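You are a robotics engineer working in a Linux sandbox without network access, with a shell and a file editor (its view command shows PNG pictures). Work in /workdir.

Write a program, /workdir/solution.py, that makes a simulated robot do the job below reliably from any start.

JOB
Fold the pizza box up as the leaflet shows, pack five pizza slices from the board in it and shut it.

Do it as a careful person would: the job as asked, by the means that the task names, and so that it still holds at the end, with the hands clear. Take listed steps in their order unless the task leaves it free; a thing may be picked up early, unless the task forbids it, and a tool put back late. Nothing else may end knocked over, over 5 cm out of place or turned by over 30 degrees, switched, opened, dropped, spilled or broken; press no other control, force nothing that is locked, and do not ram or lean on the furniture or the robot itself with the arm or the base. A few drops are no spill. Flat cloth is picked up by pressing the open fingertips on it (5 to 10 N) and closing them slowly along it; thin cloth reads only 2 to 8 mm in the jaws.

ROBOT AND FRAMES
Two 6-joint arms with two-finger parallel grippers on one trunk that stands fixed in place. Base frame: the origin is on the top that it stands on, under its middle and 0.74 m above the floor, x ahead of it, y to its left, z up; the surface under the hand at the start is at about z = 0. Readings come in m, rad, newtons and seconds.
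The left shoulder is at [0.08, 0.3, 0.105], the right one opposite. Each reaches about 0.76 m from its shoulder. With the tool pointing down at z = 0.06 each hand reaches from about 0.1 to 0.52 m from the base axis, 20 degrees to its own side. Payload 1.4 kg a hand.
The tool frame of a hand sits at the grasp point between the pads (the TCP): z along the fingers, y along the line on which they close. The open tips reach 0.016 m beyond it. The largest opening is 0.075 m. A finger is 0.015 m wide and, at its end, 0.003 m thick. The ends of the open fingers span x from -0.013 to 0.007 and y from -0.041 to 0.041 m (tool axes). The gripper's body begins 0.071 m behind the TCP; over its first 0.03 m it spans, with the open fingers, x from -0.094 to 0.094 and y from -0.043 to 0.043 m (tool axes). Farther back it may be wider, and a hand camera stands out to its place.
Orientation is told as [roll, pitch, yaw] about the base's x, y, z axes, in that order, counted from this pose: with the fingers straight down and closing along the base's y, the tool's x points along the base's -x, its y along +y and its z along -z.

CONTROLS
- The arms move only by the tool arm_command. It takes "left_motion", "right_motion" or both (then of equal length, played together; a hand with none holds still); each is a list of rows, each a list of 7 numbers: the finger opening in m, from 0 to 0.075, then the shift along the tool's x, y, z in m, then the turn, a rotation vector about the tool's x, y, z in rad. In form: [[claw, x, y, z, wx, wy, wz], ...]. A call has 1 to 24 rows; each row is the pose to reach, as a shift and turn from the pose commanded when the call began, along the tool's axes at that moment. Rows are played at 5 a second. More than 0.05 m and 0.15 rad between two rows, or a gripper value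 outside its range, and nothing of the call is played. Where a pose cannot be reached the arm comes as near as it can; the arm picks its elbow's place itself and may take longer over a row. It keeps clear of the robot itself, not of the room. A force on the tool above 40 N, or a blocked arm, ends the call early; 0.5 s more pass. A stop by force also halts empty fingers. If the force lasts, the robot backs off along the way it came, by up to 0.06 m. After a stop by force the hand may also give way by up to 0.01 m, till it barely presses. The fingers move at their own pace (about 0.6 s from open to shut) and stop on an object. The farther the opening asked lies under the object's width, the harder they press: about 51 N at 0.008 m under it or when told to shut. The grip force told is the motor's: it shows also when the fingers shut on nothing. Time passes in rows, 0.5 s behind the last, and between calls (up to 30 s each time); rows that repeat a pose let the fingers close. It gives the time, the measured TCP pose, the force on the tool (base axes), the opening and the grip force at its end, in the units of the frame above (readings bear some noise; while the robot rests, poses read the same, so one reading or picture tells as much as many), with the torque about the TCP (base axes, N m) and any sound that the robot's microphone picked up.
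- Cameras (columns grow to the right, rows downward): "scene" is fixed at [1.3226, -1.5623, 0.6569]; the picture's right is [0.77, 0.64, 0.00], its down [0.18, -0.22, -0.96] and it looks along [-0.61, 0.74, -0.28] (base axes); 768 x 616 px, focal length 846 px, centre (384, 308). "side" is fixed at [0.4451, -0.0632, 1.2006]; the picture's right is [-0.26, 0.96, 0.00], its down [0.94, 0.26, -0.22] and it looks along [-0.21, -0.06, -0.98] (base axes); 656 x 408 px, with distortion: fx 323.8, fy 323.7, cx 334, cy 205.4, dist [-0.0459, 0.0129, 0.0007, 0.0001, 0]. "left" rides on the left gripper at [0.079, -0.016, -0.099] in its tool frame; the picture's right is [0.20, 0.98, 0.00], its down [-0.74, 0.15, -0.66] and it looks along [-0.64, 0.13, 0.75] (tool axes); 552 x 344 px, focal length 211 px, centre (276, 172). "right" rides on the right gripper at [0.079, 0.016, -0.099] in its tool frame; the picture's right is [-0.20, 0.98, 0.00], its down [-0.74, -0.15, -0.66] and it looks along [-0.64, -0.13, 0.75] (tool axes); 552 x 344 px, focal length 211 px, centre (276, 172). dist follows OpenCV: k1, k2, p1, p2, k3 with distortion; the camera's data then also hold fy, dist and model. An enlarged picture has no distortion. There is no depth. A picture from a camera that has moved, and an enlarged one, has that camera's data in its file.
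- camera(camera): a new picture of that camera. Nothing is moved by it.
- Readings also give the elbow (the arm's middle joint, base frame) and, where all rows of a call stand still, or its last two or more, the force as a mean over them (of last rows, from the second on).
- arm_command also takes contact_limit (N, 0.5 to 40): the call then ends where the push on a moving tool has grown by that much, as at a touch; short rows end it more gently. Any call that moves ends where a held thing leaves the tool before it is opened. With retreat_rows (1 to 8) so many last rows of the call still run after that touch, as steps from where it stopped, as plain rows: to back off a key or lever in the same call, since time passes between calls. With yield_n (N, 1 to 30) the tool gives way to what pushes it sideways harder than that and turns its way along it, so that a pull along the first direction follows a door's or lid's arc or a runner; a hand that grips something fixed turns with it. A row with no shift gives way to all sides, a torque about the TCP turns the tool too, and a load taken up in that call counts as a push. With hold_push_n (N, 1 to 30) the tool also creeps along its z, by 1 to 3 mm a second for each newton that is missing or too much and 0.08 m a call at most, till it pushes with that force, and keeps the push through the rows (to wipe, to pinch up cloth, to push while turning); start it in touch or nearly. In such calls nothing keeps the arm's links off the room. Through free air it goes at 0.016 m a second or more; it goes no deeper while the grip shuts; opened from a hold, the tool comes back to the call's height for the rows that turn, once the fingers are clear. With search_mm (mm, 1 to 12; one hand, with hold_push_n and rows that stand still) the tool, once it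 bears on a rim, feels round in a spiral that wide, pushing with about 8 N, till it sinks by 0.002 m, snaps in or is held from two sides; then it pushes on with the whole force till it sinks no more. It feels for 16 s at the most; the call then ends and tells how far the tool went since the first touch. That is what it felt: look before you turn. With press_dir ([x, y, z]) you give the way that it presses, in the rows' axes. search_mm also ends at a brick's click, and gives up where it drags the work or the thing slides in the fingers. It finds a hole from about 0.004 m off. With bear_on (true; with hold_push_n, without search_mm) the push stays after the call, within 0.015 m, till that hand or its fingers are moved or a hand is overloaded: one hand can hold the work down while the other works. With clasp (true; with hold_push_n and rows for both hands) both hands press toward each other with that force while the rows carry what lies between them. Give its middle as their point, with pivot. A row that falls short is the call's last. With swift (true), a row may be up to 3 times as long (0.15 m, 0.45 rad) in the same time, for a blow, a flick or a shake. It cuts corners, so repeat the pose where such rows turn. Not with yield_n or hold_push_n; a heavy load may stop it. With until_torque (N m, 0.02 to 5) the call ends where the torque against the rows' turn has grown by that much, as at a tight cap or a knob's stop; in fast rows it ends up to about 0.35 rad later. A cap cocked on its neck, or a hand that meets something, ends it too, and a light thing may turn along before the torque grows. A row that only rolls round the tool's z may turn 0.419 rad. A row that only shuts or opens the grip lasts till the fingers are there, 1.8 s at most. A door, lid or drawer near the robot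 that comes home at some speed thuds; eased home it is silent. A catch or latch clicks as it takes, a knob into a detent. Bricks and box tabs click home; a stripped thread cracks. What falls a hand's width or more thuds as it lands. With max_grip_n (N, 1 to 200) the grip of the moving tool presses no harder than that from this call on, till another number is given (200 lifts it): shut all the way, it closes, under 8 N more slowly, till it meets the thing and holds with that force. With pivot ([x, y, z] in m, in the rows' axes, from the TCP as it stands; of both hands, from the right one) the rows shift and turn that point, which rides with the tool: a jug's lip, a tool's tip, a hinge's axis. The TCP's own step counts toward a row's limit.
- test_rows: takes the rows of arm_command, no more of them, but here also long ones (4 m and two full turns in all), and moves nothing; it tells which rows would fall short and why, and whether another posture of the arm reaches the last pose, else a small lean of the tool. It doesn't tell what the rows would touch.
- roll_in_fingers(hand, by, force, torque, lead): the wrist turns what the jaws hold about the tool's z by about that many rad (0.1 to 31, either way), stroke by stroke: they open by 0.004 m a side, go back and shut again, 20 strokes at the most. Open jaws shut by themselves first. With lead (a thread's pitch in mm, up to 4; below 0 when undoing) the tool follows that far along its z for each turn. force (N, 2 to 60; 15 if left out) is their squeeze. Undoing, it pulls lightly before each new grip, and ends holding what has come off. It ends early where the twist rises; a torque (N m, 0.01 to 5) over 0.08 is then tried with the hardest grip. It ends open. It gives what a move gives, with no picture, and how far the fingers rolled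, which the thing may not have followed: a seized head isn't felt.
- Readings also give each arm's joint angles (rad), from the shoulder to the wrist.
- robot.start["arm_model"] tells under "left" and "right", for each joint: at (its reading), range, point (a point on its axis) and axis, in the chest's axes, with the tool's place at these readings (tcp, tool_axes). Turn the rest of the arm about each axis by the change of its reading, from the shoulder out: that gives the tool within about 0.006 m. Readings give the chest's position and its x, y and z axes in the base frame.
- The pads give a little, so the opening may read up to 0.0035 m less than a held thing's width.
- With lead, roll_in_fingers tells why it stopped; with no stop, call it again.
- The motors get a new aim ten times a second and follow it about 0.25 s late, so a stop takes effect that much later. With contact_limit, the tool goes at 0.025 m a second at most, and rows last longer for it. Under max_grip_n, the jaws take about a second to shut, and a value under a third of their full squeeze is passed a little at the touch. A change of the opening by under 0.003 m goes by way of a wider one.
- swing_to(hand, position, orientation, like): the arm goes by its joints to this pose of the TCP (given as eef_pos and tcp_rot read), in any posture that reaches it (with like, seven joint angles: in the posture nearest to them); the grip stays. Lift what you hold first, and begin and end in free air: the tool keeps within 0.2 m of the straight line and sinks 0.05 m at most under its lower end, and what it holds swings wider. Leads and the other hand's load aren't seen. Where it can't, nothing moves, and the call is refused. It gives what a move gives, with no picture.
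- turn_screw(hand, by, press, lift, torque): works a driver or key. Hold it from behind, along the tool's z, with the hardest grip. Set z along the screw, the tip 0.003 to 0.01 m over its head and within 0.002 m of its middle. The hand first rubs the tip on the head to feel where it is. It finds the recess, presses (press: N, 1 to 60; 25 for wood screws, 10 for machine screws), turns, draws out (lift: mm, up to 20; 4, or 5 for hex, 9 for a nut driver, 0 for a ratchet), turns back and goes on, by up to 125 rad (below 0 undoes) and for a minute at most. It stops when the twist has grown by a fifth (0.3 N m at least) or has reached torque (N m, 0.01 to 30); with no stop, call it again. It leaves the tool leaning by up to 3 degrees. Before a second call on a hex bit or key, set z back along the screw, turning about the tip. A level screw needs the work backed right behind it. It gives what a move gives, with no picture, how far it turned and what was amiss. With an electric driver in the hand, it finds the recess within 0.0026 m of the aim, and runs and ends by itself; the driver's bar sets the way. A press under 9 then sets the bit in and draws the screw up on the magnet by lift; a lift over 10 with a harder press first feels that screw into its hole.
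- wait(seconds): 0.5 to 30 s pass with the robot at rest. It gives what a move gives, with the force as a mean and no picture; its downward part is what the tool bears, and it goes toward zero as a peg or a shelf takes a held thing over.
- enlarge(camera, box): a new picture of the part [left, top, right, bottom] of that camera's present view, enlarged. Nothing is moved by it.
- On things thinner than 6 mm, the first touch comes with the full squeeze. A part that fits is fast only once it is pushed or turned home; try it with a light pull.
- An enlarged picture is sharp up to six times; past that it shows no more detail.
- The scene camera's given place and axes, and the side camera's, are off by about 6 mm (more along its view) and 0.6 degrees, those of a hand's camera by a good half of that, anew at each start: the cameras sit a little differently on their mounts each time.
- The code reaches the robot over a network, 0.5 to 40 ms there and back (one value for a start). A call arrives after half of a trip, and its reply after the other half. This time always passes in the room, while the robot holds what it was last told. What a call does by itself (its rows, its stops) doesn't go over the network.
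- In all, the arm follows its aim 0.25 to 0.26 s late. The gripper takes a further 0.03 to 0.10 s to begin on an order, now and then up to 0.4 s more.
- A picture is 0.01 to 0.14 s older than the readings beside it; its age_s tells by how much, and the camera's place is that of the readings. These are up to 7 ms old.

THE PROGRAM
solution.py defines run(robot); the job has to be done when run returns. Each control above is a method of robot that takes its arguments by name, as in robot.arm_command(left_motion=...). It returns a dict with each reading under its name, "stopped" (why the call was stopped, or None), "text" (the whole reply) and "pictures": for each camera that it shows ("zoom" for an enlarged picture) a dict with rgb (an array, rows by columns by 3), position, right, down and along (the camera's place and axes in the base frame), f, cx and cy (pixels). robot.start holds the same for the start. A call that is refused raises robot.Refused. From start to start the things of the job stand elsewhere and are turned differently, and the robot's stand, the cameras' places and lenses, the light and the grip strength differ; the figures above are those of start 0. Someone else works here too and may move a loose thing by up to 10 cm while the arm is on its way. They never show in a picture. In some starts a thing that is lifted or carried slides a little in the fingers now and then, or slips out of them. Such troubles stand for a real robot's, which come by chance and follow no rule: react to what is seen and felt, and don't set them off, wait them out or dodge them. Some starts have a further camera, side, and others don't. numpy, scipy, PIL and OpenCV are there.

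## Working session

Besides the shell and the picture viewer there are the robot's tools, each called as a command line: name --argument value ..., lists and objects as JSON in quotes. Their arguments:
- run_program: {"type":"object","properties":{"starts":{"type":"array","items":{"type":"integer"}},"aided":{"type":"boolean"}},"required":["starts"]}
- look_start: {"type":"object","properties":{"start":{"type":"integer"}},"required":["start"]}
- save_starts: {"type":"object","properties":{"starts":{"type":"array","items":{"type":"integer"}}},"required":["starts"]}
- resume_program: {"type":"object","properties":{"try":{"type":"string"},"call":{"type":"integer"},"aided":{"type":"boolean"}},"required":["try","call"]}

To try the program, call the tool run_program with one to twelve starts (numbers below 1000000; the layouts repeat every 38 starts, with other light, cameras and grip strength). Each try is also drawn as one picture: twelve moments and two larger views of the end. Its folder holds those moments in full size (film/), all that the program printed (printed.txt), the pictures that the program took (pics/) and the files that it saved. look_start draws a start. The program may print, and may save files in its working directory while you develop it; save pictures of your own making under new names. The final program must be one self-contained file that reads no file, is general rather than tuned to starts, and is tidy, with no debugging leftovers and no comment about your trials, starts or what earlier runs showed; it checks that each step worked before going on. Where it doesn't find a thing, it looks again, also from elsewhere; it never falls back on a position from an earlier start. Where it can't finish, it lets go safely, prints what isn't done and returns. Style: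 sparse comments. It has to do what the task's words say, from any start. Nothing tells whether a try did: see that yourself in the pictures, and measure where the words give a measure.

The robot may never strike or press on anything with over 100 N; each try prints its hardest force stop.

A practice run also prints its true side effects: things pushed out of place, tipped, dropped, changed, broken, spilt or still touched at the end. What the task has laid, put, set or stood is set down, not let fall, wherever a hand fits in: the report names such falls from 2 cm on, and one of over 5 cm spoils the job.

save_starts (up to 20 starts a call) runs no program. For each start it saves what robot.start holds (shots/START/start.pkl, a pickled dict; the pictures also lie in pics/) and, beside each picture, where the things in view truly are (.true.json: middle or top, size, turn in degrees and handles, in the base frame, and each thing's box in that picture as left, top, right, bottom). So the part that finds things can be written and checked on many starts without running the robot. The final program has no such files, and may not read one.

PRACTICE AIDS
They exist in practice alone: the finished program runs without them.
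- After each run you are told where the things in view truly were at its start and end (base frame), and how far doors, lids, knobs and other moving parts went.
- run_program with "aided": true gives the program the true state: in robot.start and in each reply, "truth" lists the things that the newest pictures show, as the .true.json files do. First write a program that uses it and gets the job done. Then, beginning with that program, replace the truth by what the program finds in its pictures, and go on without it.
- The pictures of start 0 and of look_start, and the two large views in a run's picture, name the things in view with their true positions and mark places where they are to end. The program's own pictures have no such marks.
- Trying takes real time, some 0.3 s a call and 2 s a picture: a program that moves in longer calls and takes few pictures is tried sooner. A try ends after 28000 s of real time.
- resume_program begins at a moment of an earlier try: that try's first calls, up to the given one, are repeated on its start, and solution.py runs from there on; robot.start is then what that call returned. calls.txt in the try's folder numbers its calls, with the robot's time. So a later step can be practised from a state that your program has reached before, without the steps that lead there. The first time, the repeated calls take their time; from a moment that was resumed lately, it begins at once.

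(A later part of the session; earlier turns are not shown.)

View /workdir/pics/leaf.png

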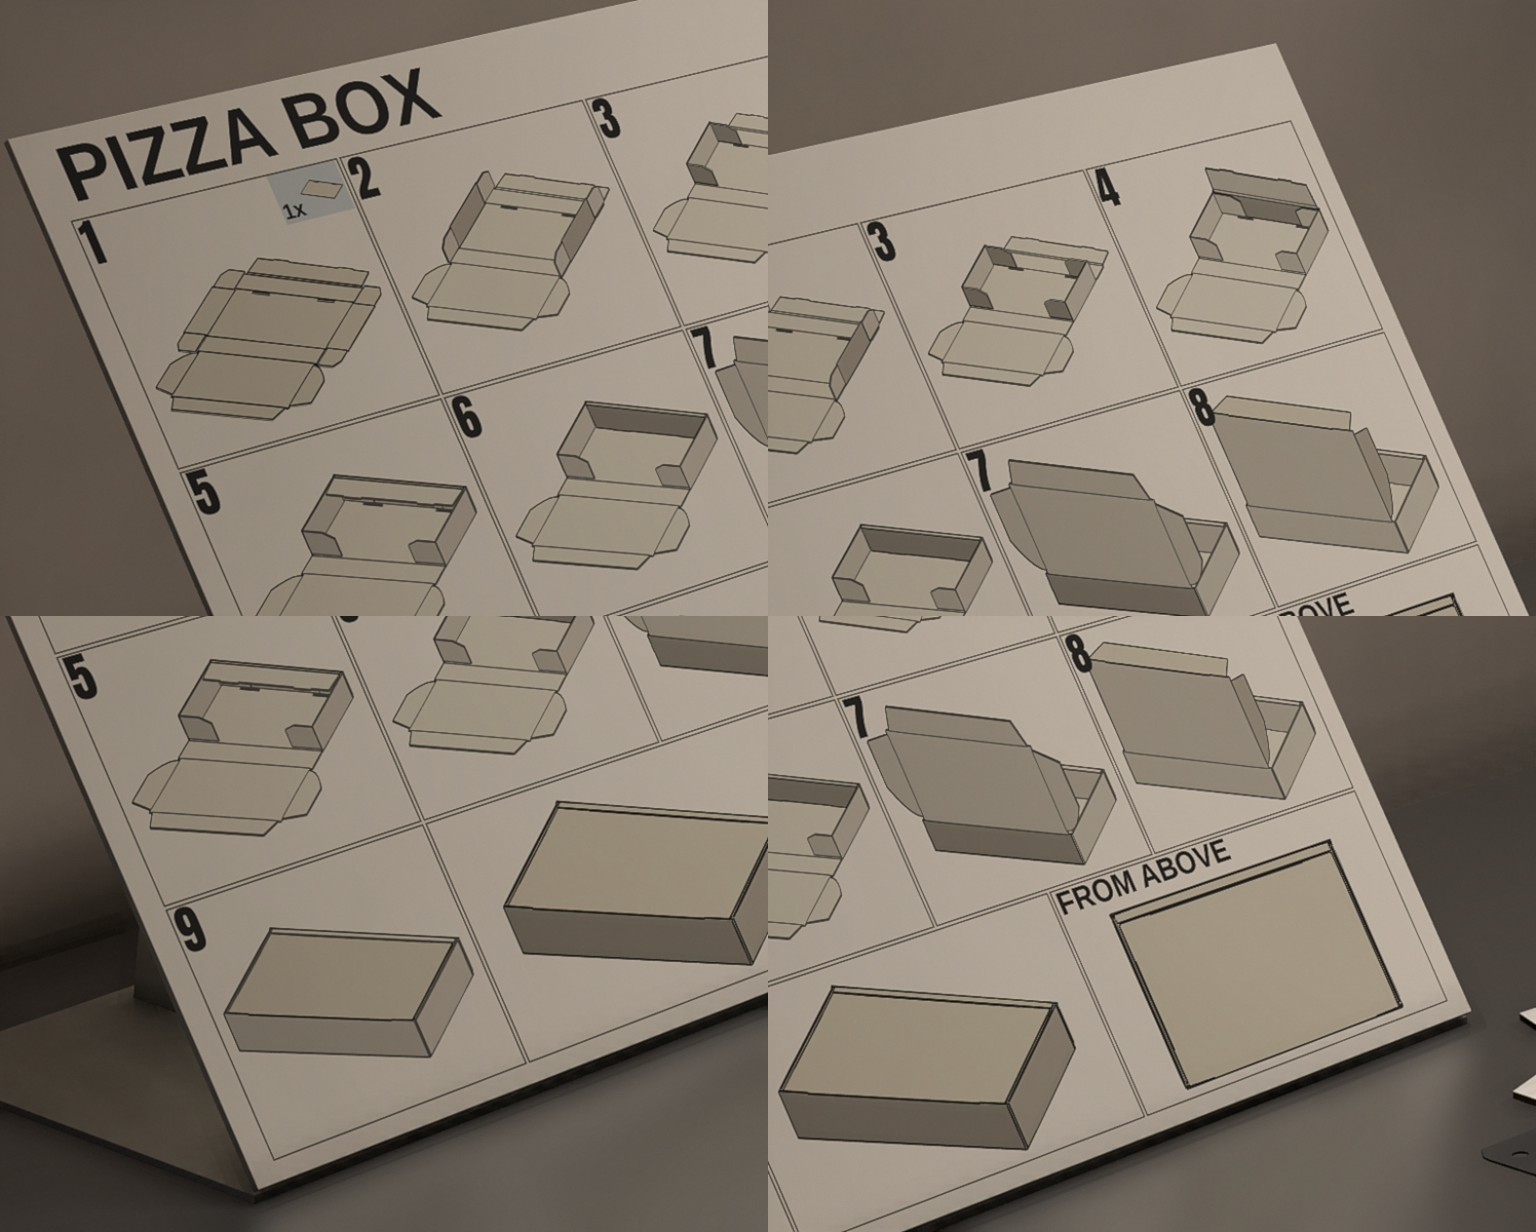

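View /workdir/pics/all_side0.png

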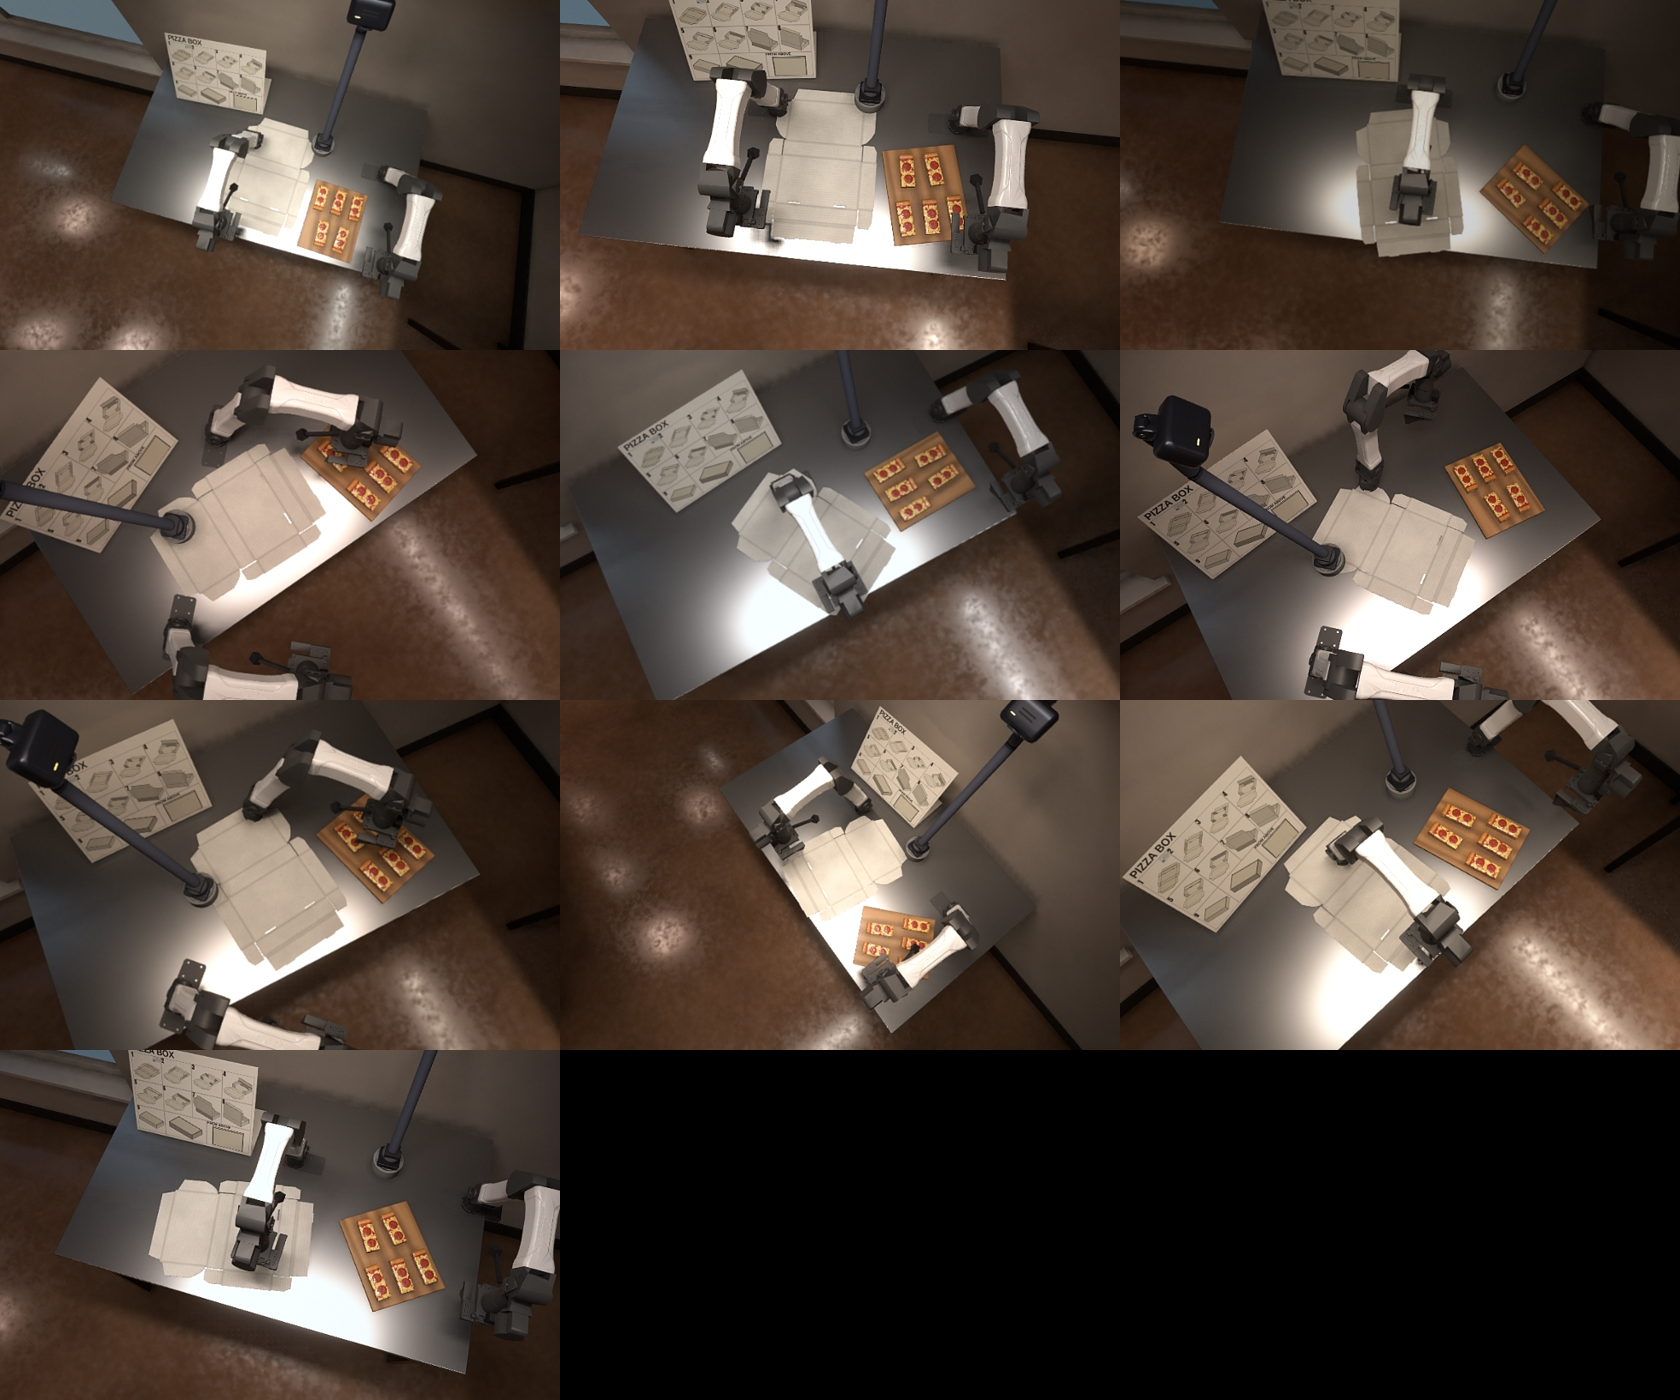

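View /workdir/pics/all_scene0.png

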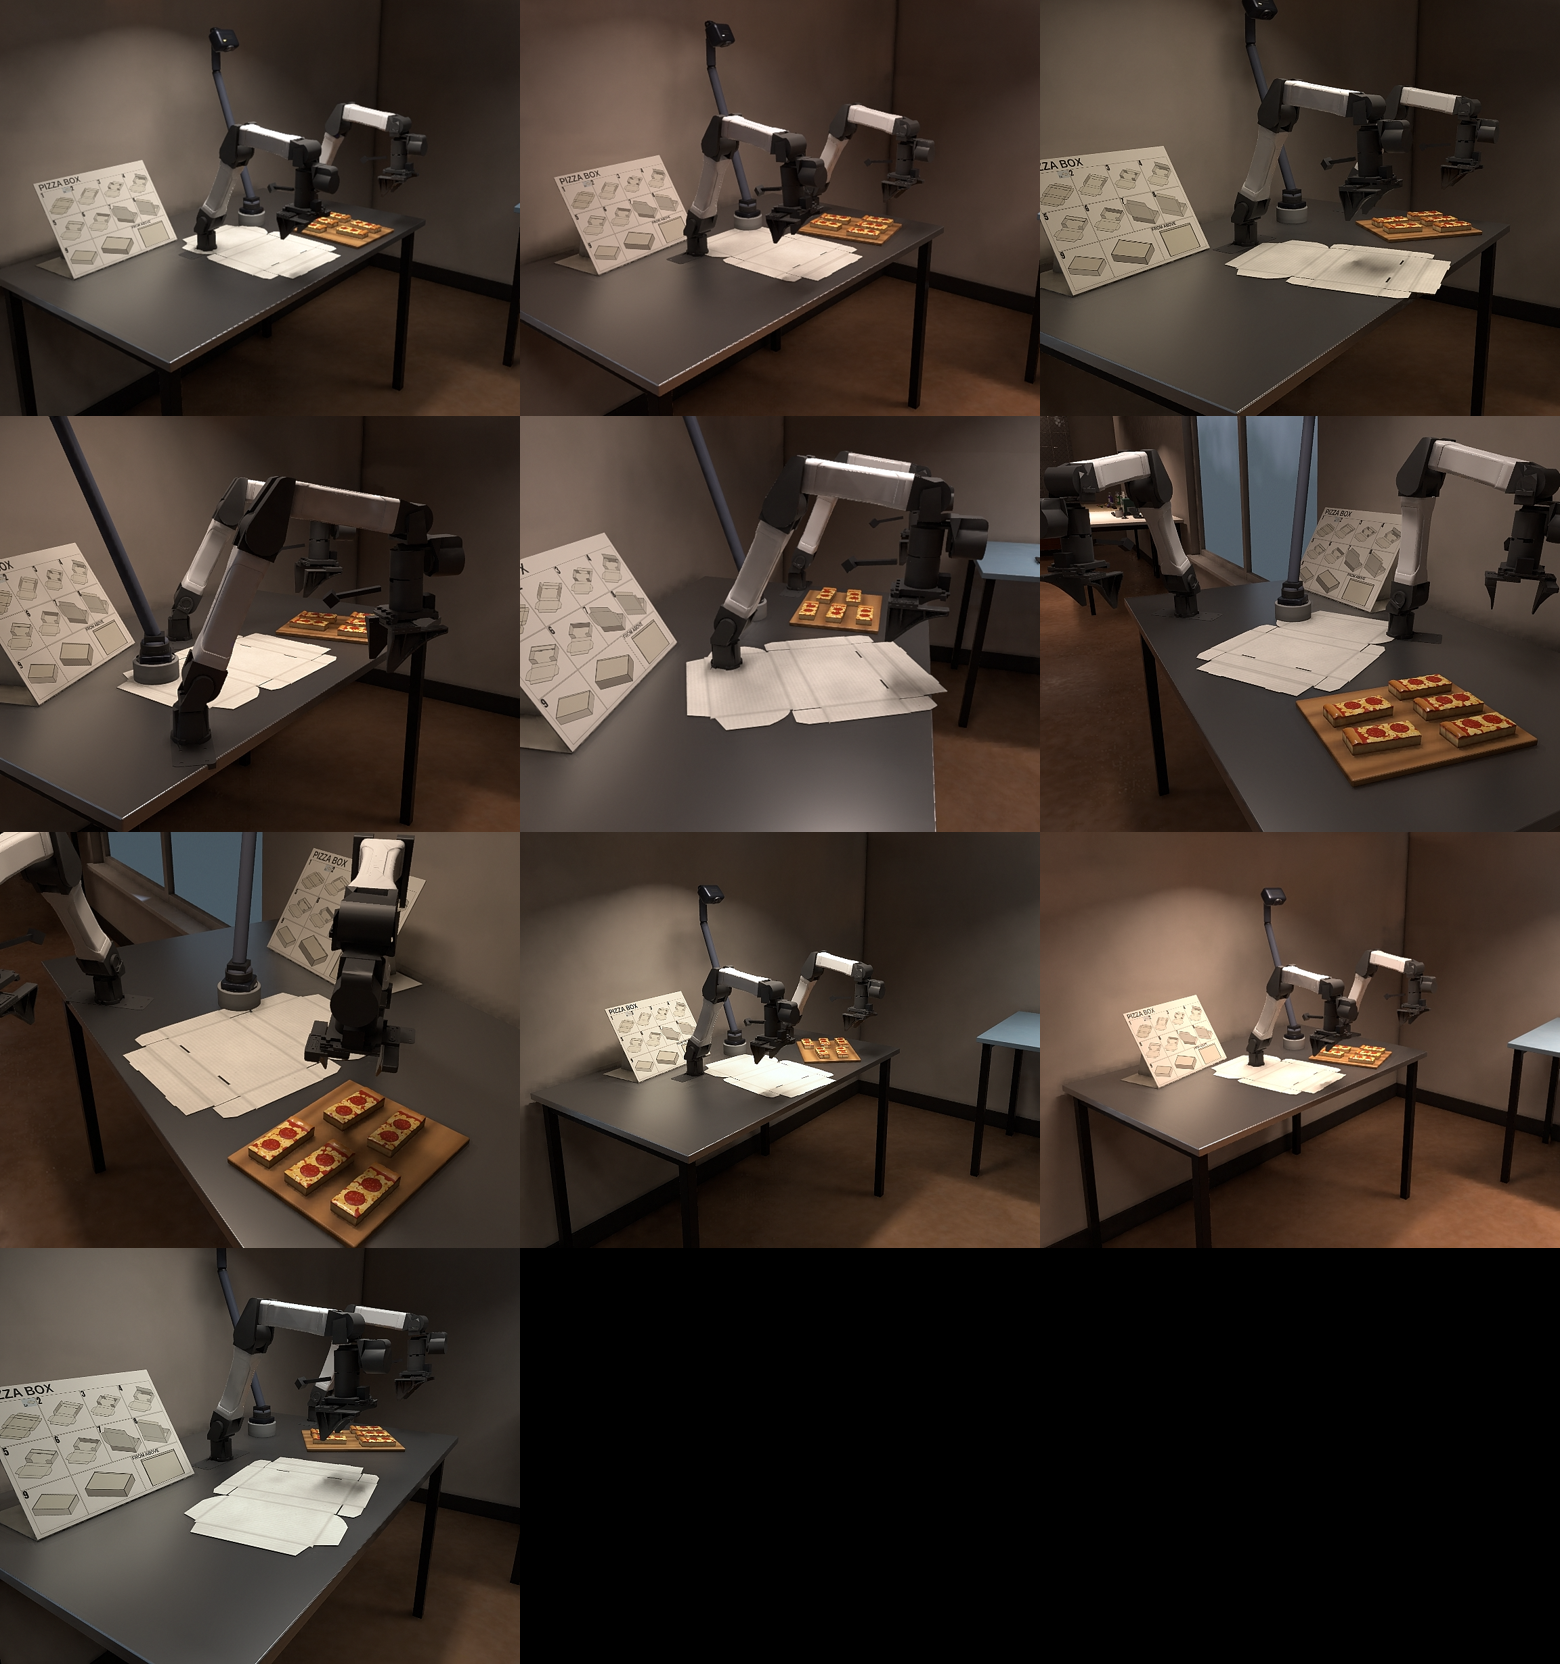

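View /workdir/pics/all_side1.png

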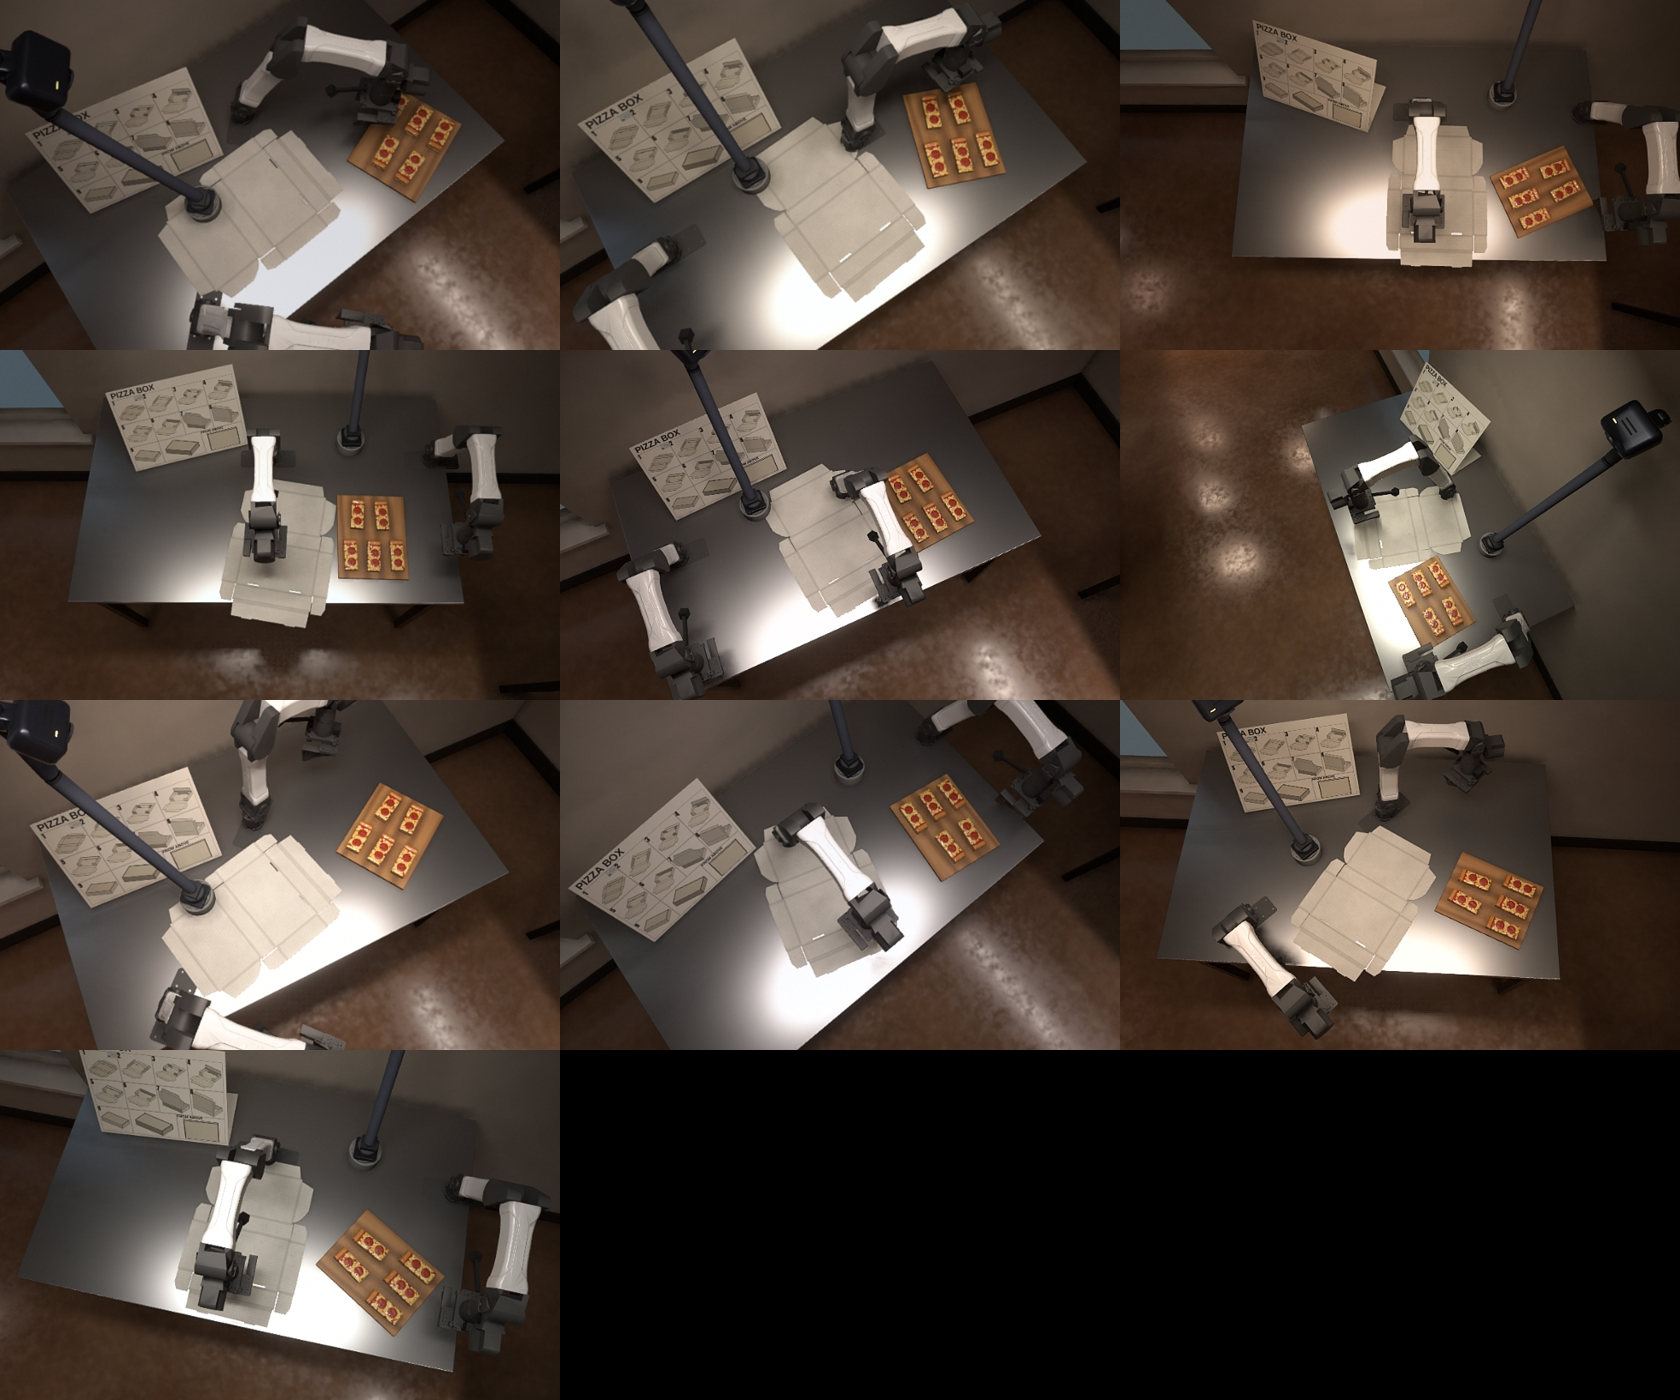

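```bash
cd /workdir; python3 - <<'EOF'
import json,glob,pickle
import numpy as np
np.set_printoptions(precision=4,suppress=True)
P={}
for s in range(20):
    th={}
    for f in glob.glob(f'/workdir/shots/{s}/pics/*.true.json'):
        for t in json.load(open(f))['things']:
            th[t['name']]=t
    b=th['pizza box']
    a=np.radians(b['yaw']-90)
    R=np.array([[np.cos(a),-np.sin(a)],[np.sin(a),np.cos(a)]])
    c=np.array(b['centre'][:2])
    for n,t in th.items():
        if n.startswith('pizza box'):
            for k in ('centre','pivot','top'):
                if k in t: P.setdefault((n,k),[]).append(R.T@(np.array(t[k][:2])-c))
            if 'handles' in t:
                for i,h in enumerate(t['handles']): P.setdefault((n,'h%d'%i),[]).append(R.T@(np.array(h[:2])-c))
            if 'axis' in t: P.setdefault((n,'axis'),[]).append(R.T@np.array(t['axis'][:2]))
            if 'shut_open' in t: P.setdefault((n,'so'),[]).append(t['shut_open'])
    st=pickle.load(open(f'shots/{s}/start.pkl','rb'))
    print(s, st['left_eef_pos'],st['right_eef_pos'],{k:(np.round(v['position'],2).tolist(),round(v['f'])) for k,v in st['pictures'].items() if k in('scene','side')})
for k in sorted(P): print(k,len(P[k]),np.mean(P[k],0),np.std(P[k],0))
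print({k:(v if k!='rgb' else v.shape) for k,v in st['pictures']['side'].items()})
EOF
```

```text
0 [0.3995, 0.2964, 0.1304] [0.3996, -0.2966, 0.1308] {'scene': ([1.32, -1.56, 0.66], 846), 'side': ([0.45, -0.06, 1.2], 324)}
1 [0.3996, 0.2963, 0.1198] [0.3988, -0.2968, 0.1318] {'scene': ([1.31, -1.45, 0.61], 846), 'side': ([0.6, -0.02, 1.11], 428)}
2 [0.3999, 0.2966, 0.1202] [0.3982, -0.297, 0.1317] {'scene': ([1.04, -1.45, 0.41], 846), 'side': ([0.54, -0.31, 1.23], 421)}
3 [0.3992, 0.2968, 0.1234] [0.399, -0.2964, 0.1234] {'scene': ([0.03, -1.2, 0.45], 833), 'side': ([0.33, -0.01, 1.15], 440)}
4 [0.3973, 0.2965, 0.1316] [0.3993, -0.297, 0.1307] {'scene': ([0.42, -1.08, 0.44], 642), 'side': ([0.56, -0.34, 1.46], 531)}
5 [0.1571, 0.537, 0.1292] [0.3987, -0.2966, 0.1307] {'scene': ([1.18, 0.42, 0.39], 699), 'side': ([0.3, -0.25, 1.16], 426)}
6 [0.3998, 0.2968, 0.1217] [0.4, -0.297, 0.1305] {'scene': ([1.16, 0.34, 0.59], 846), 'side': ([0.35, -0.22, 1.16], 459)}
7 [0.3993, 0.2967, 0.1213] [0.3994, -0.2965, 0.1308] {'scene': ([1.6, -1.76, 0.73], 846), 'side': ([0.5, 0.15, 1.14], 325)}
8 [0.3997, 0.2962, 0.1304] [0.3997, -0.2973, 0.1308] {'scene': ([1.68, -1.87, 0.75], 846), 'side': ([0.52, -0.45, 1.13], 446)}
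9 [0.397, 0.297, 0.1318] [0.3998, -0.2968, 0.1306] {'scene': ([0.81, -1.2, 0.38], 619), 'side': ([0.71, -0.14, 1.18], 460)}
10 [0.3996, 0.2998, 0.1251] [0.3996, -0.2962, 0.114] {'scene': ([2.03, 0.13, 0.72], 846), 'side': ([0.28, -0.27, 1.17], 488)}
11 [0.0702, 0.5699, 0.1369] [0.399, -0.2978, 0.1309] {'scene': ([0.67, 0.95, 0.51], 739), 'side': ([0.43, 0.04, 1.1], 471)}
12 [0.3996, 0.2962, 0.1302] [0.3994, -0.2968, 0.1309] {'scene': ([0.36, -1.3, 0.59], 696), 'side': ([0.56, -0.35, 1.26], 424)}
13 [0.3996, 0.2967, 0.1304] [0.3998, -0.2966, 0.1307] {'scene': ([1.22, -1.16, 0.7], 786), 'side': ([0.89, -0.24, 1.45], 531)}
14 [0.4001, 0.2964, 0.1125] [0.3991, -0.2964, 0.1308] {'scene': ([0.46, 1.06, 0.57], 772), 'side': ([0.67, 0.04, 1.45], 531)}
15 [0.3991, 0.2964, 0.118] [0.3991, -0.2968, 0.1308] {'scene': ([1.34, -1.52, 0.71], 846), 'side': ([0.45, 0.16, 1.1], 312)}
16 [0.1569, 0.5371, 0.1334] [0.3993, -0.2964, 0.133] {'scene': ([1.51, 0.44, 0.62], 846), 'side': ([0.36, -0.25, 1.12], 458)}
17 [0.3999, 0.2963, 0.1166] [0.3998, -0.2968, 0.1308] {'scene': ([1.14, -1.33, 0.42], 781), 'side': ([0.52, -0.44, 1.18], 453)}
18 [0.1716, 0.5317, 0.1327] [0.3992, -0.2967, 0.1325] {'scene': ([1.21, 0.51, 0.36], 744), 'side': ([0.69, -0.17, 1.45], 531)}
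19 [0.3996, 0.2963, 0.1185] [0.4193, -0.2963, 0.1286] {'scene': ([1.4, -1.09, 0.59], 773), 'side': ([0.6, -0.13, 1.2], 483)}
('pizza box', 'centre') 20 [0. 0.] [0. 0.]
('pizza box back wall', 'axis') 13 [-0.0005  1.001 ] [0.0059 0.0026]
('pizza box back wall', 'centre') 13 [-0.1038  0.    ] [0.0004 0.001 ]
('pizza box back wall', 'pivot') 13 [-0.0791  0.0001] [0.0003 0.0006]
('pizza box back wall', 'so') 13 [90.  0.] [0. 0.]
('pizza box front wall', 'axis') 18 [ 0.0011 -1.0003] [0.0052 0.0029]
('pizza box front wall', 'centre') 18 [0.1038 0.0003] [0.0004 0.0006]
('pizza box front wall', 'pivot') 18 [0.079  0.0003] [0.0003 0.0005]
('pizza box front wall', 'so') 18 [90.  0.] [0. 0.]
('pizza box inner wall', 'axis') 17 [ 0.0007 -0.9995] [0.0055 0.0026]
('pizza box inner wall', 'centre') 17 [0.1588 0.0003] [0.0003 0.001 ]
('pizza box inner wall', 'h0') 17 [0.175  0.0004] [0.0003 0.0009]
('pizza box inner wall', 'pivot') 17 [0.1348 0.0003] [0.0003 0.0008]
('pizza box inner wall', 'so') 17 [90.  0.] [0. 0.]
('pizza box inside', 'top') 20 [-0.0017  0.0001] [0.0005 0.0004]
('pizza box left back ear', 'axis') 13 [0.0019 1.0009] [0.0053 0.0027]
('pizza box left back ear', 'centre') 13 [-0.1032 -0.1508] [0.0009 0.0007]
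('pizza box left back ear', 'h0') 13 [-0.1243 -0.141 ] [0.0008 0.0007]
('pizza box left back ear', 'pivot') 13 [-0.0758 -0.1515] [0.0008 0.0005]
('pizza box left back ear', 'so') 13 [90.  0.] [0. 0.]
('pizza box left front ear', 'axis') 18 [ 0.001  -1.0002] [0.0053 0.0028]
('pizza box left front ear', 'centre') 18 [ 0.1051 -0.1506] [0.0009 0.0007]
('pizza box left front ear', 'h0') 18 [ 0.128  -0.1408] [0.0008 0.0007]
('pizza box left front ear', 'pivot') 18 [ 0.0759 -0.1514] [0.0008 0.0005]
('pizza box left front ear', 'so') 18 [90.  0.] [0. 0.]
('pizza box left lid wing', 'axis') 5 [-0.9988 -0.0018] [0.0029 0.0057]
('pizza box left lid wing', 'centre') 5 [-0.2051 -0.1411] [0.0009 0.0014]
('pizza box left lid wing', 'h0') 5 [-0.2165 -0.1553] [0.0012 0.0014]
('pizza box left lid wing', 'pivot') 5 [-0.2026 -0.1223] [0.001  0.0014]
('pizza box left lid wing', 'so') 5 [90.  0.] [0. 0.]
('pizza box left side', 'axis') 18 [-1.0002  0.0002] [0.0029 0.0058]
('pizza box left side', 'centre') 18 [ 0.0001 -0.151 ] [0.0009 0.0004]
('pizza box left side', 'pivot') 18 [ 0.     -0.1263] [0.0006 0.0004]
('pizza box left side', 'so') 18 [90.  0.] [0. 0.]
('pizza box lid', 'axis') 5 [0.0015 1.0011] [0.0052 0.003 ]
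('pizza box lid', 'centre') 5 [-0.2021  0.0001] [0.0004 0.0015]
('pizza box lid', 'pivot') 5 [-0.1282  0.0001] [0.0003 0.0009]
('pizza box lid', 'so') 5 [90.  0.] [0. 0.]
('pizza box lid flap', 'axis') 2 [0.0017 0.9982] [0.0062 0.0018]
('pizza box lid flap', 'centre') 2 [-0.2968  0.0007] [0.0001 0.0019]
('pizza box lid flap', 'h0') 2 [-0.3096  0.0006] [0.0001 0.0023]
('pizza box lid flap', 'pivot') 2 [-0.2762  0.0005] [0.0002 0.0014]
('pizza box lid flap', 'so') 2 [90.  0.] [0. 0.]
('pizza box right back ear', 'axis') 7 [-0.001   1.0004] [0.0051 0.0039]
('pizza box right back ear', 'centre') 7 [-0.1031  0.1509] [0.0009 0.0005]
('pizza box right back ear', 'h0') 7 [-0.1243  0.1464] [0.001  0.0007]
('pizza box right back ear', 'pivot') 7 [-0.0758  0.1516] [0.001  0.0006]
('pizza box right back ear', 'so') 7 [90.  0.] [0. 0.]
('pizza box right front ear', 'axis') 15 [-0.0003 -1.0001] [0.0056 0.0026]
('pizza box right front ear', 'centre') 15 [0.1049 0.1511] [0.001  0.0006]
('pizza box right front ear', 'h0') 15 [0.1275 0.1469] [0.0008 0.0007]
('pizza box right front ear', 'pivot') 15 [0.0755 0.1519] [0.0008 0.0006]
('pizza box right front ear', 'so') 15 [90.  0.] [0. 0.]
('pizza box right lid wing', 'axis') 3 [ 1.0001 -0.0008] [0.0039 0.0048]
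('pizza box right lid wing', 'centre') 3 [-0.2053  0.1404] [0.0006 0.0007]
('pizza box right lid wing', 'h0') 3 [-0.2166  0.155 ] [0.001  0.0011]
('pizza box right lid wing', 'pivot') 3 [-0.2021  0.122 ] [0.0007 0.0007]
('pizza box right lid wing', 'so') 3 [90.  0.] [0. 0.]
('pizza box right side', 'axis') 10 [1.0004 0.0011] [0.0033 0.0057]
('pizza box right side', 'centre') 10 [-0.0002  0.1512] [0.0009 0.0004]
('pizza box right side', 'pivot') 10 [-0.0002  0.1266] [0.0009 0.0004]
('pizza box right side', 'so') 10 [90.  0.] [0. 0.]
('pizza box wall top', 'axis') 19 [ 0.0006 -1.0001] [0.0055 0.0029]
('pizza box wall top', 'centre') 19 [0.1316 0.0003] [0.0004 0.0008]
('pizza box wall top', 'pivot') 19 [0.1281 0.0002] [0.0003 0.0007]
('pizza box wall top', 'so') 19 [90.  0.] [0. 0.]
{'position': array([ 0.6012, -0.1285,  1.2004]), 'right': array([-0.2065,  0.9785,  0.    ]), 'down': array([ 0.9439,  0.1992, -0.2634]), 'along': array([-0.2577, -0.0544, -0.9647]), 'f': 483.2, 'cx': 334.0, 'cy': 205.4, 'fy': 483.0, 'dist': array([-0.0459,  0.0129,  0.0007,  0.0001,  0.    ]), 'model': 'radial', 'age_s': 0.061, 'rgb': (408, 656, 3)}
```

```bash
mkdir -p /workdir/src && cd /workdir && cat > solution.py <<'EOF'
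import numpy as np, time
from scipy.spatial.transform import Rotation as Rot
def run(robot):
    def show(r):
        print(r['text']); print(list(r['pictures'].keys()), len(r.get('truth') or []))
    robot.enlarge(camera='scene', box=[440,130,700,340])
    r=robot.arm_command(right_motion=[[0.075,0,0,-0.02,0,0,0.14*i] for i in range(1,12)])
    show(r)
    robot.enlarge(camera='scene', box=[440,130,700,340])
    r=robot.arm_command(right_motion=[[0.0,0,0,0,0,0,0]]*3)
    show(r)
    robot.enlarge(camera='scene', box=[440,130,700,340])
    r=robot.arm_command(right_motion=[[0.0,0,0,0,0,0,-0.14*i] for i in range(1,12)])
    show(r)
    robot.enlarge(camera='scene', box=[440,130,700,340])
    r=robot.camera(camera='right'); show(r)
    r=robot.test_rows(right_motion=[[0.0,-0.3,0,0,0,0,0]]); print(r)
    r=robot.swing_to(hand='right',position=[0.3,-0.2,0.15],orientation=[0,-0.5,0.3]); show(r)
    r=robot.wait(seconds=1); show(r)
    import os; print(os.getcwd(), os.listdir('.'))
EOF
```

```text
(no output)
```

run_program --starts '[4]' --aided true

```text
start 4: the program ran to its end; ended at 10 s after 11 calls; force stops 0; side effects: none; picture: runs/003_start4/film.png
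truly, at the start (base frame, m): pizza box middle [0.302, -0.263, 0.002], turned 119.0 degrees; pizza slice middle [0.269, 0.187, 0.022], turned 6.0 degrees; pizza box inside top [0.3, -0.264, 0.003], turned 119.0 degrees; pizza slice middle [0.186, 0.185, 0.022], turned -1.0 degrees; pizza slice middle [0.243, 0.04, 0.022], turned 1.0 degrees; pizza slice middle [0.166, 0.038, 0.022], turned 5.0 degrees; pizza slice middle [0.32, 0.047, 0.022], turned 4.0 degrees; pizza box left front ear middle [0.466, -0.345, 0.002], turned to -0.0 degrees (shut 90.0, open 0.0); pizza box front wall middle [0.393, -0.213, 0.002], turned to -0.0 degrees (shut 90.0, open 0.0); pizza box wall top middle [0.417, -0.2, 0.002], turned to -0.0 degrees (shut 90.0, open 0.0); pizza box left side middle [0.374, -0.395, 0.002], turned to 0.0 degrees (shut 90.0, open 0.0); pizza box inner wall middle [0.441, -0.187, 0.002], turned to -0.0 degrees (shut 90.0, open 0.0); pizza box left back ear middle [0.283, -0.445, 0.002], turned to 0.0 degrees (shut 90.0, open 0.0); pizza box back wall middle [0.21, -0.312, 0.002], turned to -0.0 degrees (shut 90.0, open 0.0); pizza box right front ear middle [0.321, -0.08, 0.002], turned to -0.0 degrees (shut 90.0, open 0.0); board middle [0.24, 0.115, 0.006], turned 3.0 degrees
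truly, at the end (base frame, m): pizza box middle [0.302, -0.263, 0.002], turned 119.0 degrees; pizza slice middle [0.269, 0.187, 0.022], turned 6.0 degrees; pizza box inside top [0.3, -0.264, 0.003], turned 119.0 degrees; pizza slice middle [0.186, 0.185, 0.022], turned -1.0 degrees; pizza slice middle [0.243, 0.04, 0.022], turned 1.0 degrees; pizza slice middle [0.166, 0.038, 0.022], turned 5.0 degrees; pizza slice middle [0.32, 0.047, 0.022], turned 4.0 degrees; pizza box front wall middle [0.393, -0.213, 0.002], turned to -0.0 degrees (shut 90.0, open 0.0); pizza box right side middle [0.229, -0.13, 0.002], turned to 0.0 degrees (shut 90.0, open 0.0); pizza box wall top middle [0.417, -0.2, 0.002], turned to -0.0 degrees (shut 90.0, open 0.0); pizza box right front ear middle [0.321, -0.08, 0.002], turned to -0.0 degrees (shut 90.0, open 0.0); pizza box back wall middle [0.21, -0.312, 0.002], turned to -0.0 degrees (shut 90.0, open 0.0); pizza box inner wall middle [0.441, -0.187, 0.002], turned to -0.0 degrees (shut 90.0, open 0.0); pizza box right back ear middle [0.139, -0.18, 0.002], turned to 0.0 degrees (shut 90.0, open 0.0); pizza box left side middle [0.374, -0.395, 0.002], turned to 0.0 degrees (shut 90.0, open 0.0); pizza box left front ear middle [0.466, -0.345, 0.002], turned to -0.0 degrees (shut 90.0, open 0.0)
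truly, parts that move: pizza box left front ear turns from 90 (shut) to 0 (open) degrees: -0 at the start, -0 to -0 on the way, -0 at the end; pizza box front wall turns from 90 (shut) to 0 (open) degrees: -0 at the start, -0 to -0 on the way, -0 at the end; pizza box wall top turns from 90 (shut) to 0 (open) degrees: -0 at the start, -0 to -0 on the way, -0 at the end; pizza box left side turns from 90 (shut) to 0 (open) degrees: 0 at the start, 0 to 0 on the way, 0 at the end; pizza box inner wall turns from 90 (shut) to 0 (open) degrees: -0 at the start, -0 to -0 on the way, -0 at the end; pizza box left back ear turns from 90 (shut) to 0 (open) degrees: 0 at the start, 0 to 0 on the way, 0 at the end; pizza box back wall turns from 90 (shut) to 0 (open) degrees: -0 at the start, -0 to -0 on the way, -0 at the end; pizza box right front ear turns from 90 (shut) to 0 (open) degrees: -0 at the start, -0 to -0 on the way, -0 at the end
e': [0.441, -0.187, 0.002], 'handles': [[0.455, -0.179, 0.002]], 'moves': 'turns', 'axis': [0.48, -0.88, 0.0], 'pivot': [0.42, -0.198, 0.002], 'now': -0.0, 'shut_open': [90.0, 0.0]}, {'name': 'pizza box left back ear', 'centre': [0.283, -0.445, 0.002], 'handles': [[0.26, -0.446, 0.002]], 'moves': 'turns', 'axis': [-0.48, 0.88, 0.0], 'pivot': [0.308, -0.432, 0.002], 'now': 0.0, 'shut_open': [90.0, 0.0]}, {'name': 'pizza box back wall', 'centre': [0.21, -0.312, 0.002], 'moves': 'turns', 'axis': [-0.48, 0.88, 0.0], 'pivot': [0.232, -0.301, 0.002], 'now': -0.0, 'shut_open': [90.0, 0.0]}, {'name': 'board', 'centre': [0.24, 0.115, 0.006], 'size': [0.235, 0.3, 0.012], 'yaw': 3.0, 'tilt': 0, 'foot_top_z': [0.0, 0.012]}, {'name': 'pizza box right front ear', 'centre': [0.321, -0.08, 0.002], 'handles': [[0.343, -0.073, 0.002]], 'moves': 'turns', 'axis':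 [0.48, -0.88, 0.0], 'pivot': [0.295, -0.093, 0.002], 'now': -0.0, 'shut_open': [90.0, 0.0]}], 'pictures': {}}
time: 8.5
left_eef_pos: [0.3973, 0.2962, 0.1317]
left_tcp_rot: [-0.009, 0.002, 0.009]
left_force: [0.4, 0.0, 0.9]
left_torque: [0.01, -0.01, 0.01]
left_width: 0.0752
left_gripper_force: 0.0
left_joint angles: [0.005, 0.435, 0.0, 1.269, 1.44, 1.562, 0.014]
left_elbow: [0.1907, 0.2989, 0.3455]
right_eef_pos: [0.2927, -0.2019, 0.1477]
right_tcp_rot: [0.002, -0.463, 0.312]
right_force: [2.2, 0.7, 1.2]
right_torque: [0.02, 0.04, 0.03]
right_width: 0.0
right_gripper_force: 41.7
right_joint angles: [0.412, -0.33, 0.0, 2.032, 0.981, 1.613, 0.087]
right_elbow: [0.0032, -0.3269, 0.3573]
chest position: [-0.0001, 0.0, 0.1049]
chest axes: [[1.0, 0.0, 0.0], [0.0, 1.0, 0.0], [0.0, 0.0, 1.0]]
[] 16
time: 10.0
left_eef_pos: [0.3973, 0.2963, 0.1317]
left_tcp_rot: [-0.009, 0.002, 0.009]
left_force: [0.3, 0.0, 1.1]
left_mean force: [-0.18, 0.19, -0.01]
left_torque: [-0.03, -0.03, 0.02]
left_width: 0.0752
left_gripper_force: 0.1
left_joint angles: [0.005, 0.435, 0.0, 1.269, 1.44, 1.562, 0.014]
left_elbow: [0.1907, 0.2989, 0.3455]
right_eef_pos: [0.2982, -0.1999, 0.1493]
right_tcp_rot: [0.0, -0.489, 0.311]
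right_force: [0.4, 0.4, -0.6]
right_mean force: [1.03, 0.37, 0.87]
right_torque: [0.0, 0.02, 0.06]
right_width: 0.0
right_gripper_force: 41.5
right_joint angles: [0.414, -0.333, 0.0, 2.035, 0.953, 1.62, 0.091]
right_elbow: [0.0024, -0.3272, 0.3558]
chest position: [-0.0001, 0.0, 0.1049]
chest axes: [[1.0, 0.0, 0.0], [0.0, 1.0, 0.0], [0.0, 0.0, 1.0]]
[] 16
/workdir/runs/003_start4 ['.link', 'solution.py', 'printed.txt', 'pics']
```

```bash
cd /workdir; grep -v -e '^left_' -e '^chest' runs/003_start4/printed.txt | cut -c1-330 | head -62; cat runs/003_start4/calls.txt; ls runs/003_start4/pics | grep png
cat > mont.py <<'EOF'
import sys
from PIL import Image, ImageDraw
# usage: mont.py out cols width files...
out,cols,w=sys.argv[1],int(sys.argv[2]),int(sys.argv[3]); fs=sys.argv[4:]
ims=[Image.open(f).convert('RGB') for f in fs]
ims=[i.resize((w,round(i.height*w/i.width)),Image.LANCZOS) for i in ims]
h=max(i.height for i in ims); rows=-(-len(ims)//cols)
m=Image.new('RGB',(cols*w,rows*h))
for k,i in enumerate(ims):
    ImageDraw.Draw(i).text((3,3),fs[k].split('/')[-1],fill=(255,255,0))
    m.paste(i,((k%cols)*w,(k//cols)*h))
m.save(out)
EOF
python3 mont.py pics/m.png 2 700 runs/003_start4/pics/*zoom.png; python3 -c "
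from PIL import Image
i=Image.open('/workdir/pics/m.png'); i.point(lambda v:int(255*(v/255)**0.6)).save('/workdir/pics/m.png')"
```

```text
time: 2.8
right_eef_pos: [0.3967, -0.2973, 0.1502]
right_tcp_rot: [-0.007, 0.006, -1.513]
right_force: [2.3, 0.2, 1.3]
right_torque: [-0.02, 0.03, 0.07]
right_width: 0.0748
right_gripper_force: 0.1
right_joint angles: [-0.122, 0.281, 0.0, 1.405, 1.463, 1.567, 1.389]
right_elbow: [0.1519, -0.3099, 0.3597]
right joints allow a turn about the tool's z of: [0.524, -3.665]
[] 16
time: 4.4
right_eef_pos: [0.3976, -0.2976, 0.1504]
right_tcp_rot: [-0.002, 0.005, -1.539]
right_force: [-0.7, -0.3, -1.9]
right_mean force: [0.09, 0.27, -0.31]
right_torque: [0.0, 0.02, 0.05]
right_width: 0.0
right_gripper_force: 41.6
right_joint angles: [-0.124, 0.276, 0.0, 1.412, 1.457, 1.567, 1.415]
right_elbow: [0.1511, -0.3119, 0.3568]
right joints allow a turn about the tool's z of: [0.524, -3.665]
[] 16
time: 7.2
right_eef_pos: [0.3996, -0.2951, 0.1519]
right_tcp_rot: [0.005, -0.012, -0.044]
right_force: [-3.6, -0.5, -1.3]
right_torque: [-0.03, -0.02, -0.01]
right_width: 0.0
right_gripper_force: 41.4
right_joint angles: [0.005, 0.442, 0.0, 1.175, 1.513, 1.566, 0.049]
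right_elbow: [0.1913, -0.2975, 0.3437]
right joints allow a turn about the tool's z of: [2.094, -2.094]
[] 16
taken
['right'] 16
{'stopped': None, 'text': 'right hand would fall short: row 1 (row 1: joint 4 at its end (1 is at the shoulder); short by 0.288 m and 0.0 rad; no clear posture reaches the last pose from here)', 'right hand would fall short': 'row 1 (row 1: joint 4 at its end (1 is at the shoulder); short by 0.288 m and 0.0 rad; no clear posture
time: 8.5
right_eef_pos: [0.2927, -0.2019, 0.1477]
right_tcp_rot: [0.002, -0.463, 0.312]
right_force: [2.2, 0.7, 1.2]
right_torque: [0.02, 0.04, 0.03]
right_width: 0.0
right_gripper_force: 41.7
right_joint angles: [0.412, -0.33, 0.0, 2.032, 0.981, 1.613, 0.087]
right_elbow: [0.0032, -0.3269, 0.3573]
[] 16
time: 10.0
right_eef_pos: [0.2982, -0.1999, 0.1493]
right_tcp_rot: [0.0, -0.489, 0.311]
right_force: [0.4, 0.4, -0.6]
right_mean force: [1.03, 0.37, 0.87]
right_torque: [0.0, 0.02, 0.06]
right_width: 0.0
right_gripper_force: 41.5
right_joint angles: [0.414, -0.333, 0.0, 2.035, 0.953, 1.62, 0.091]
right_elbow: [0.0024, -0.3272, 0.3558]
[] 16
/workdir/runs/003_start4 ['.link', 'solution.py', 'printed.txt', 'pics']
1 0.1 s enlarge
2 2.8 s arm_command
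3 2.9 s enlarge
4 4.4 s arm_command
5 4.4 s enlarge
6 7.2 s arm_command
7 7.2 s enlarge
8 7.2 s camera
9 7.2 s test_rows
10 8.5 s swing_to
11 10.0 s wait
000_left.png
000_right.png
000_scene.png
000_side.png
001_zoom.png
003_zoom.png
005_zoom.png
008_zoom.png
009_right.png
```

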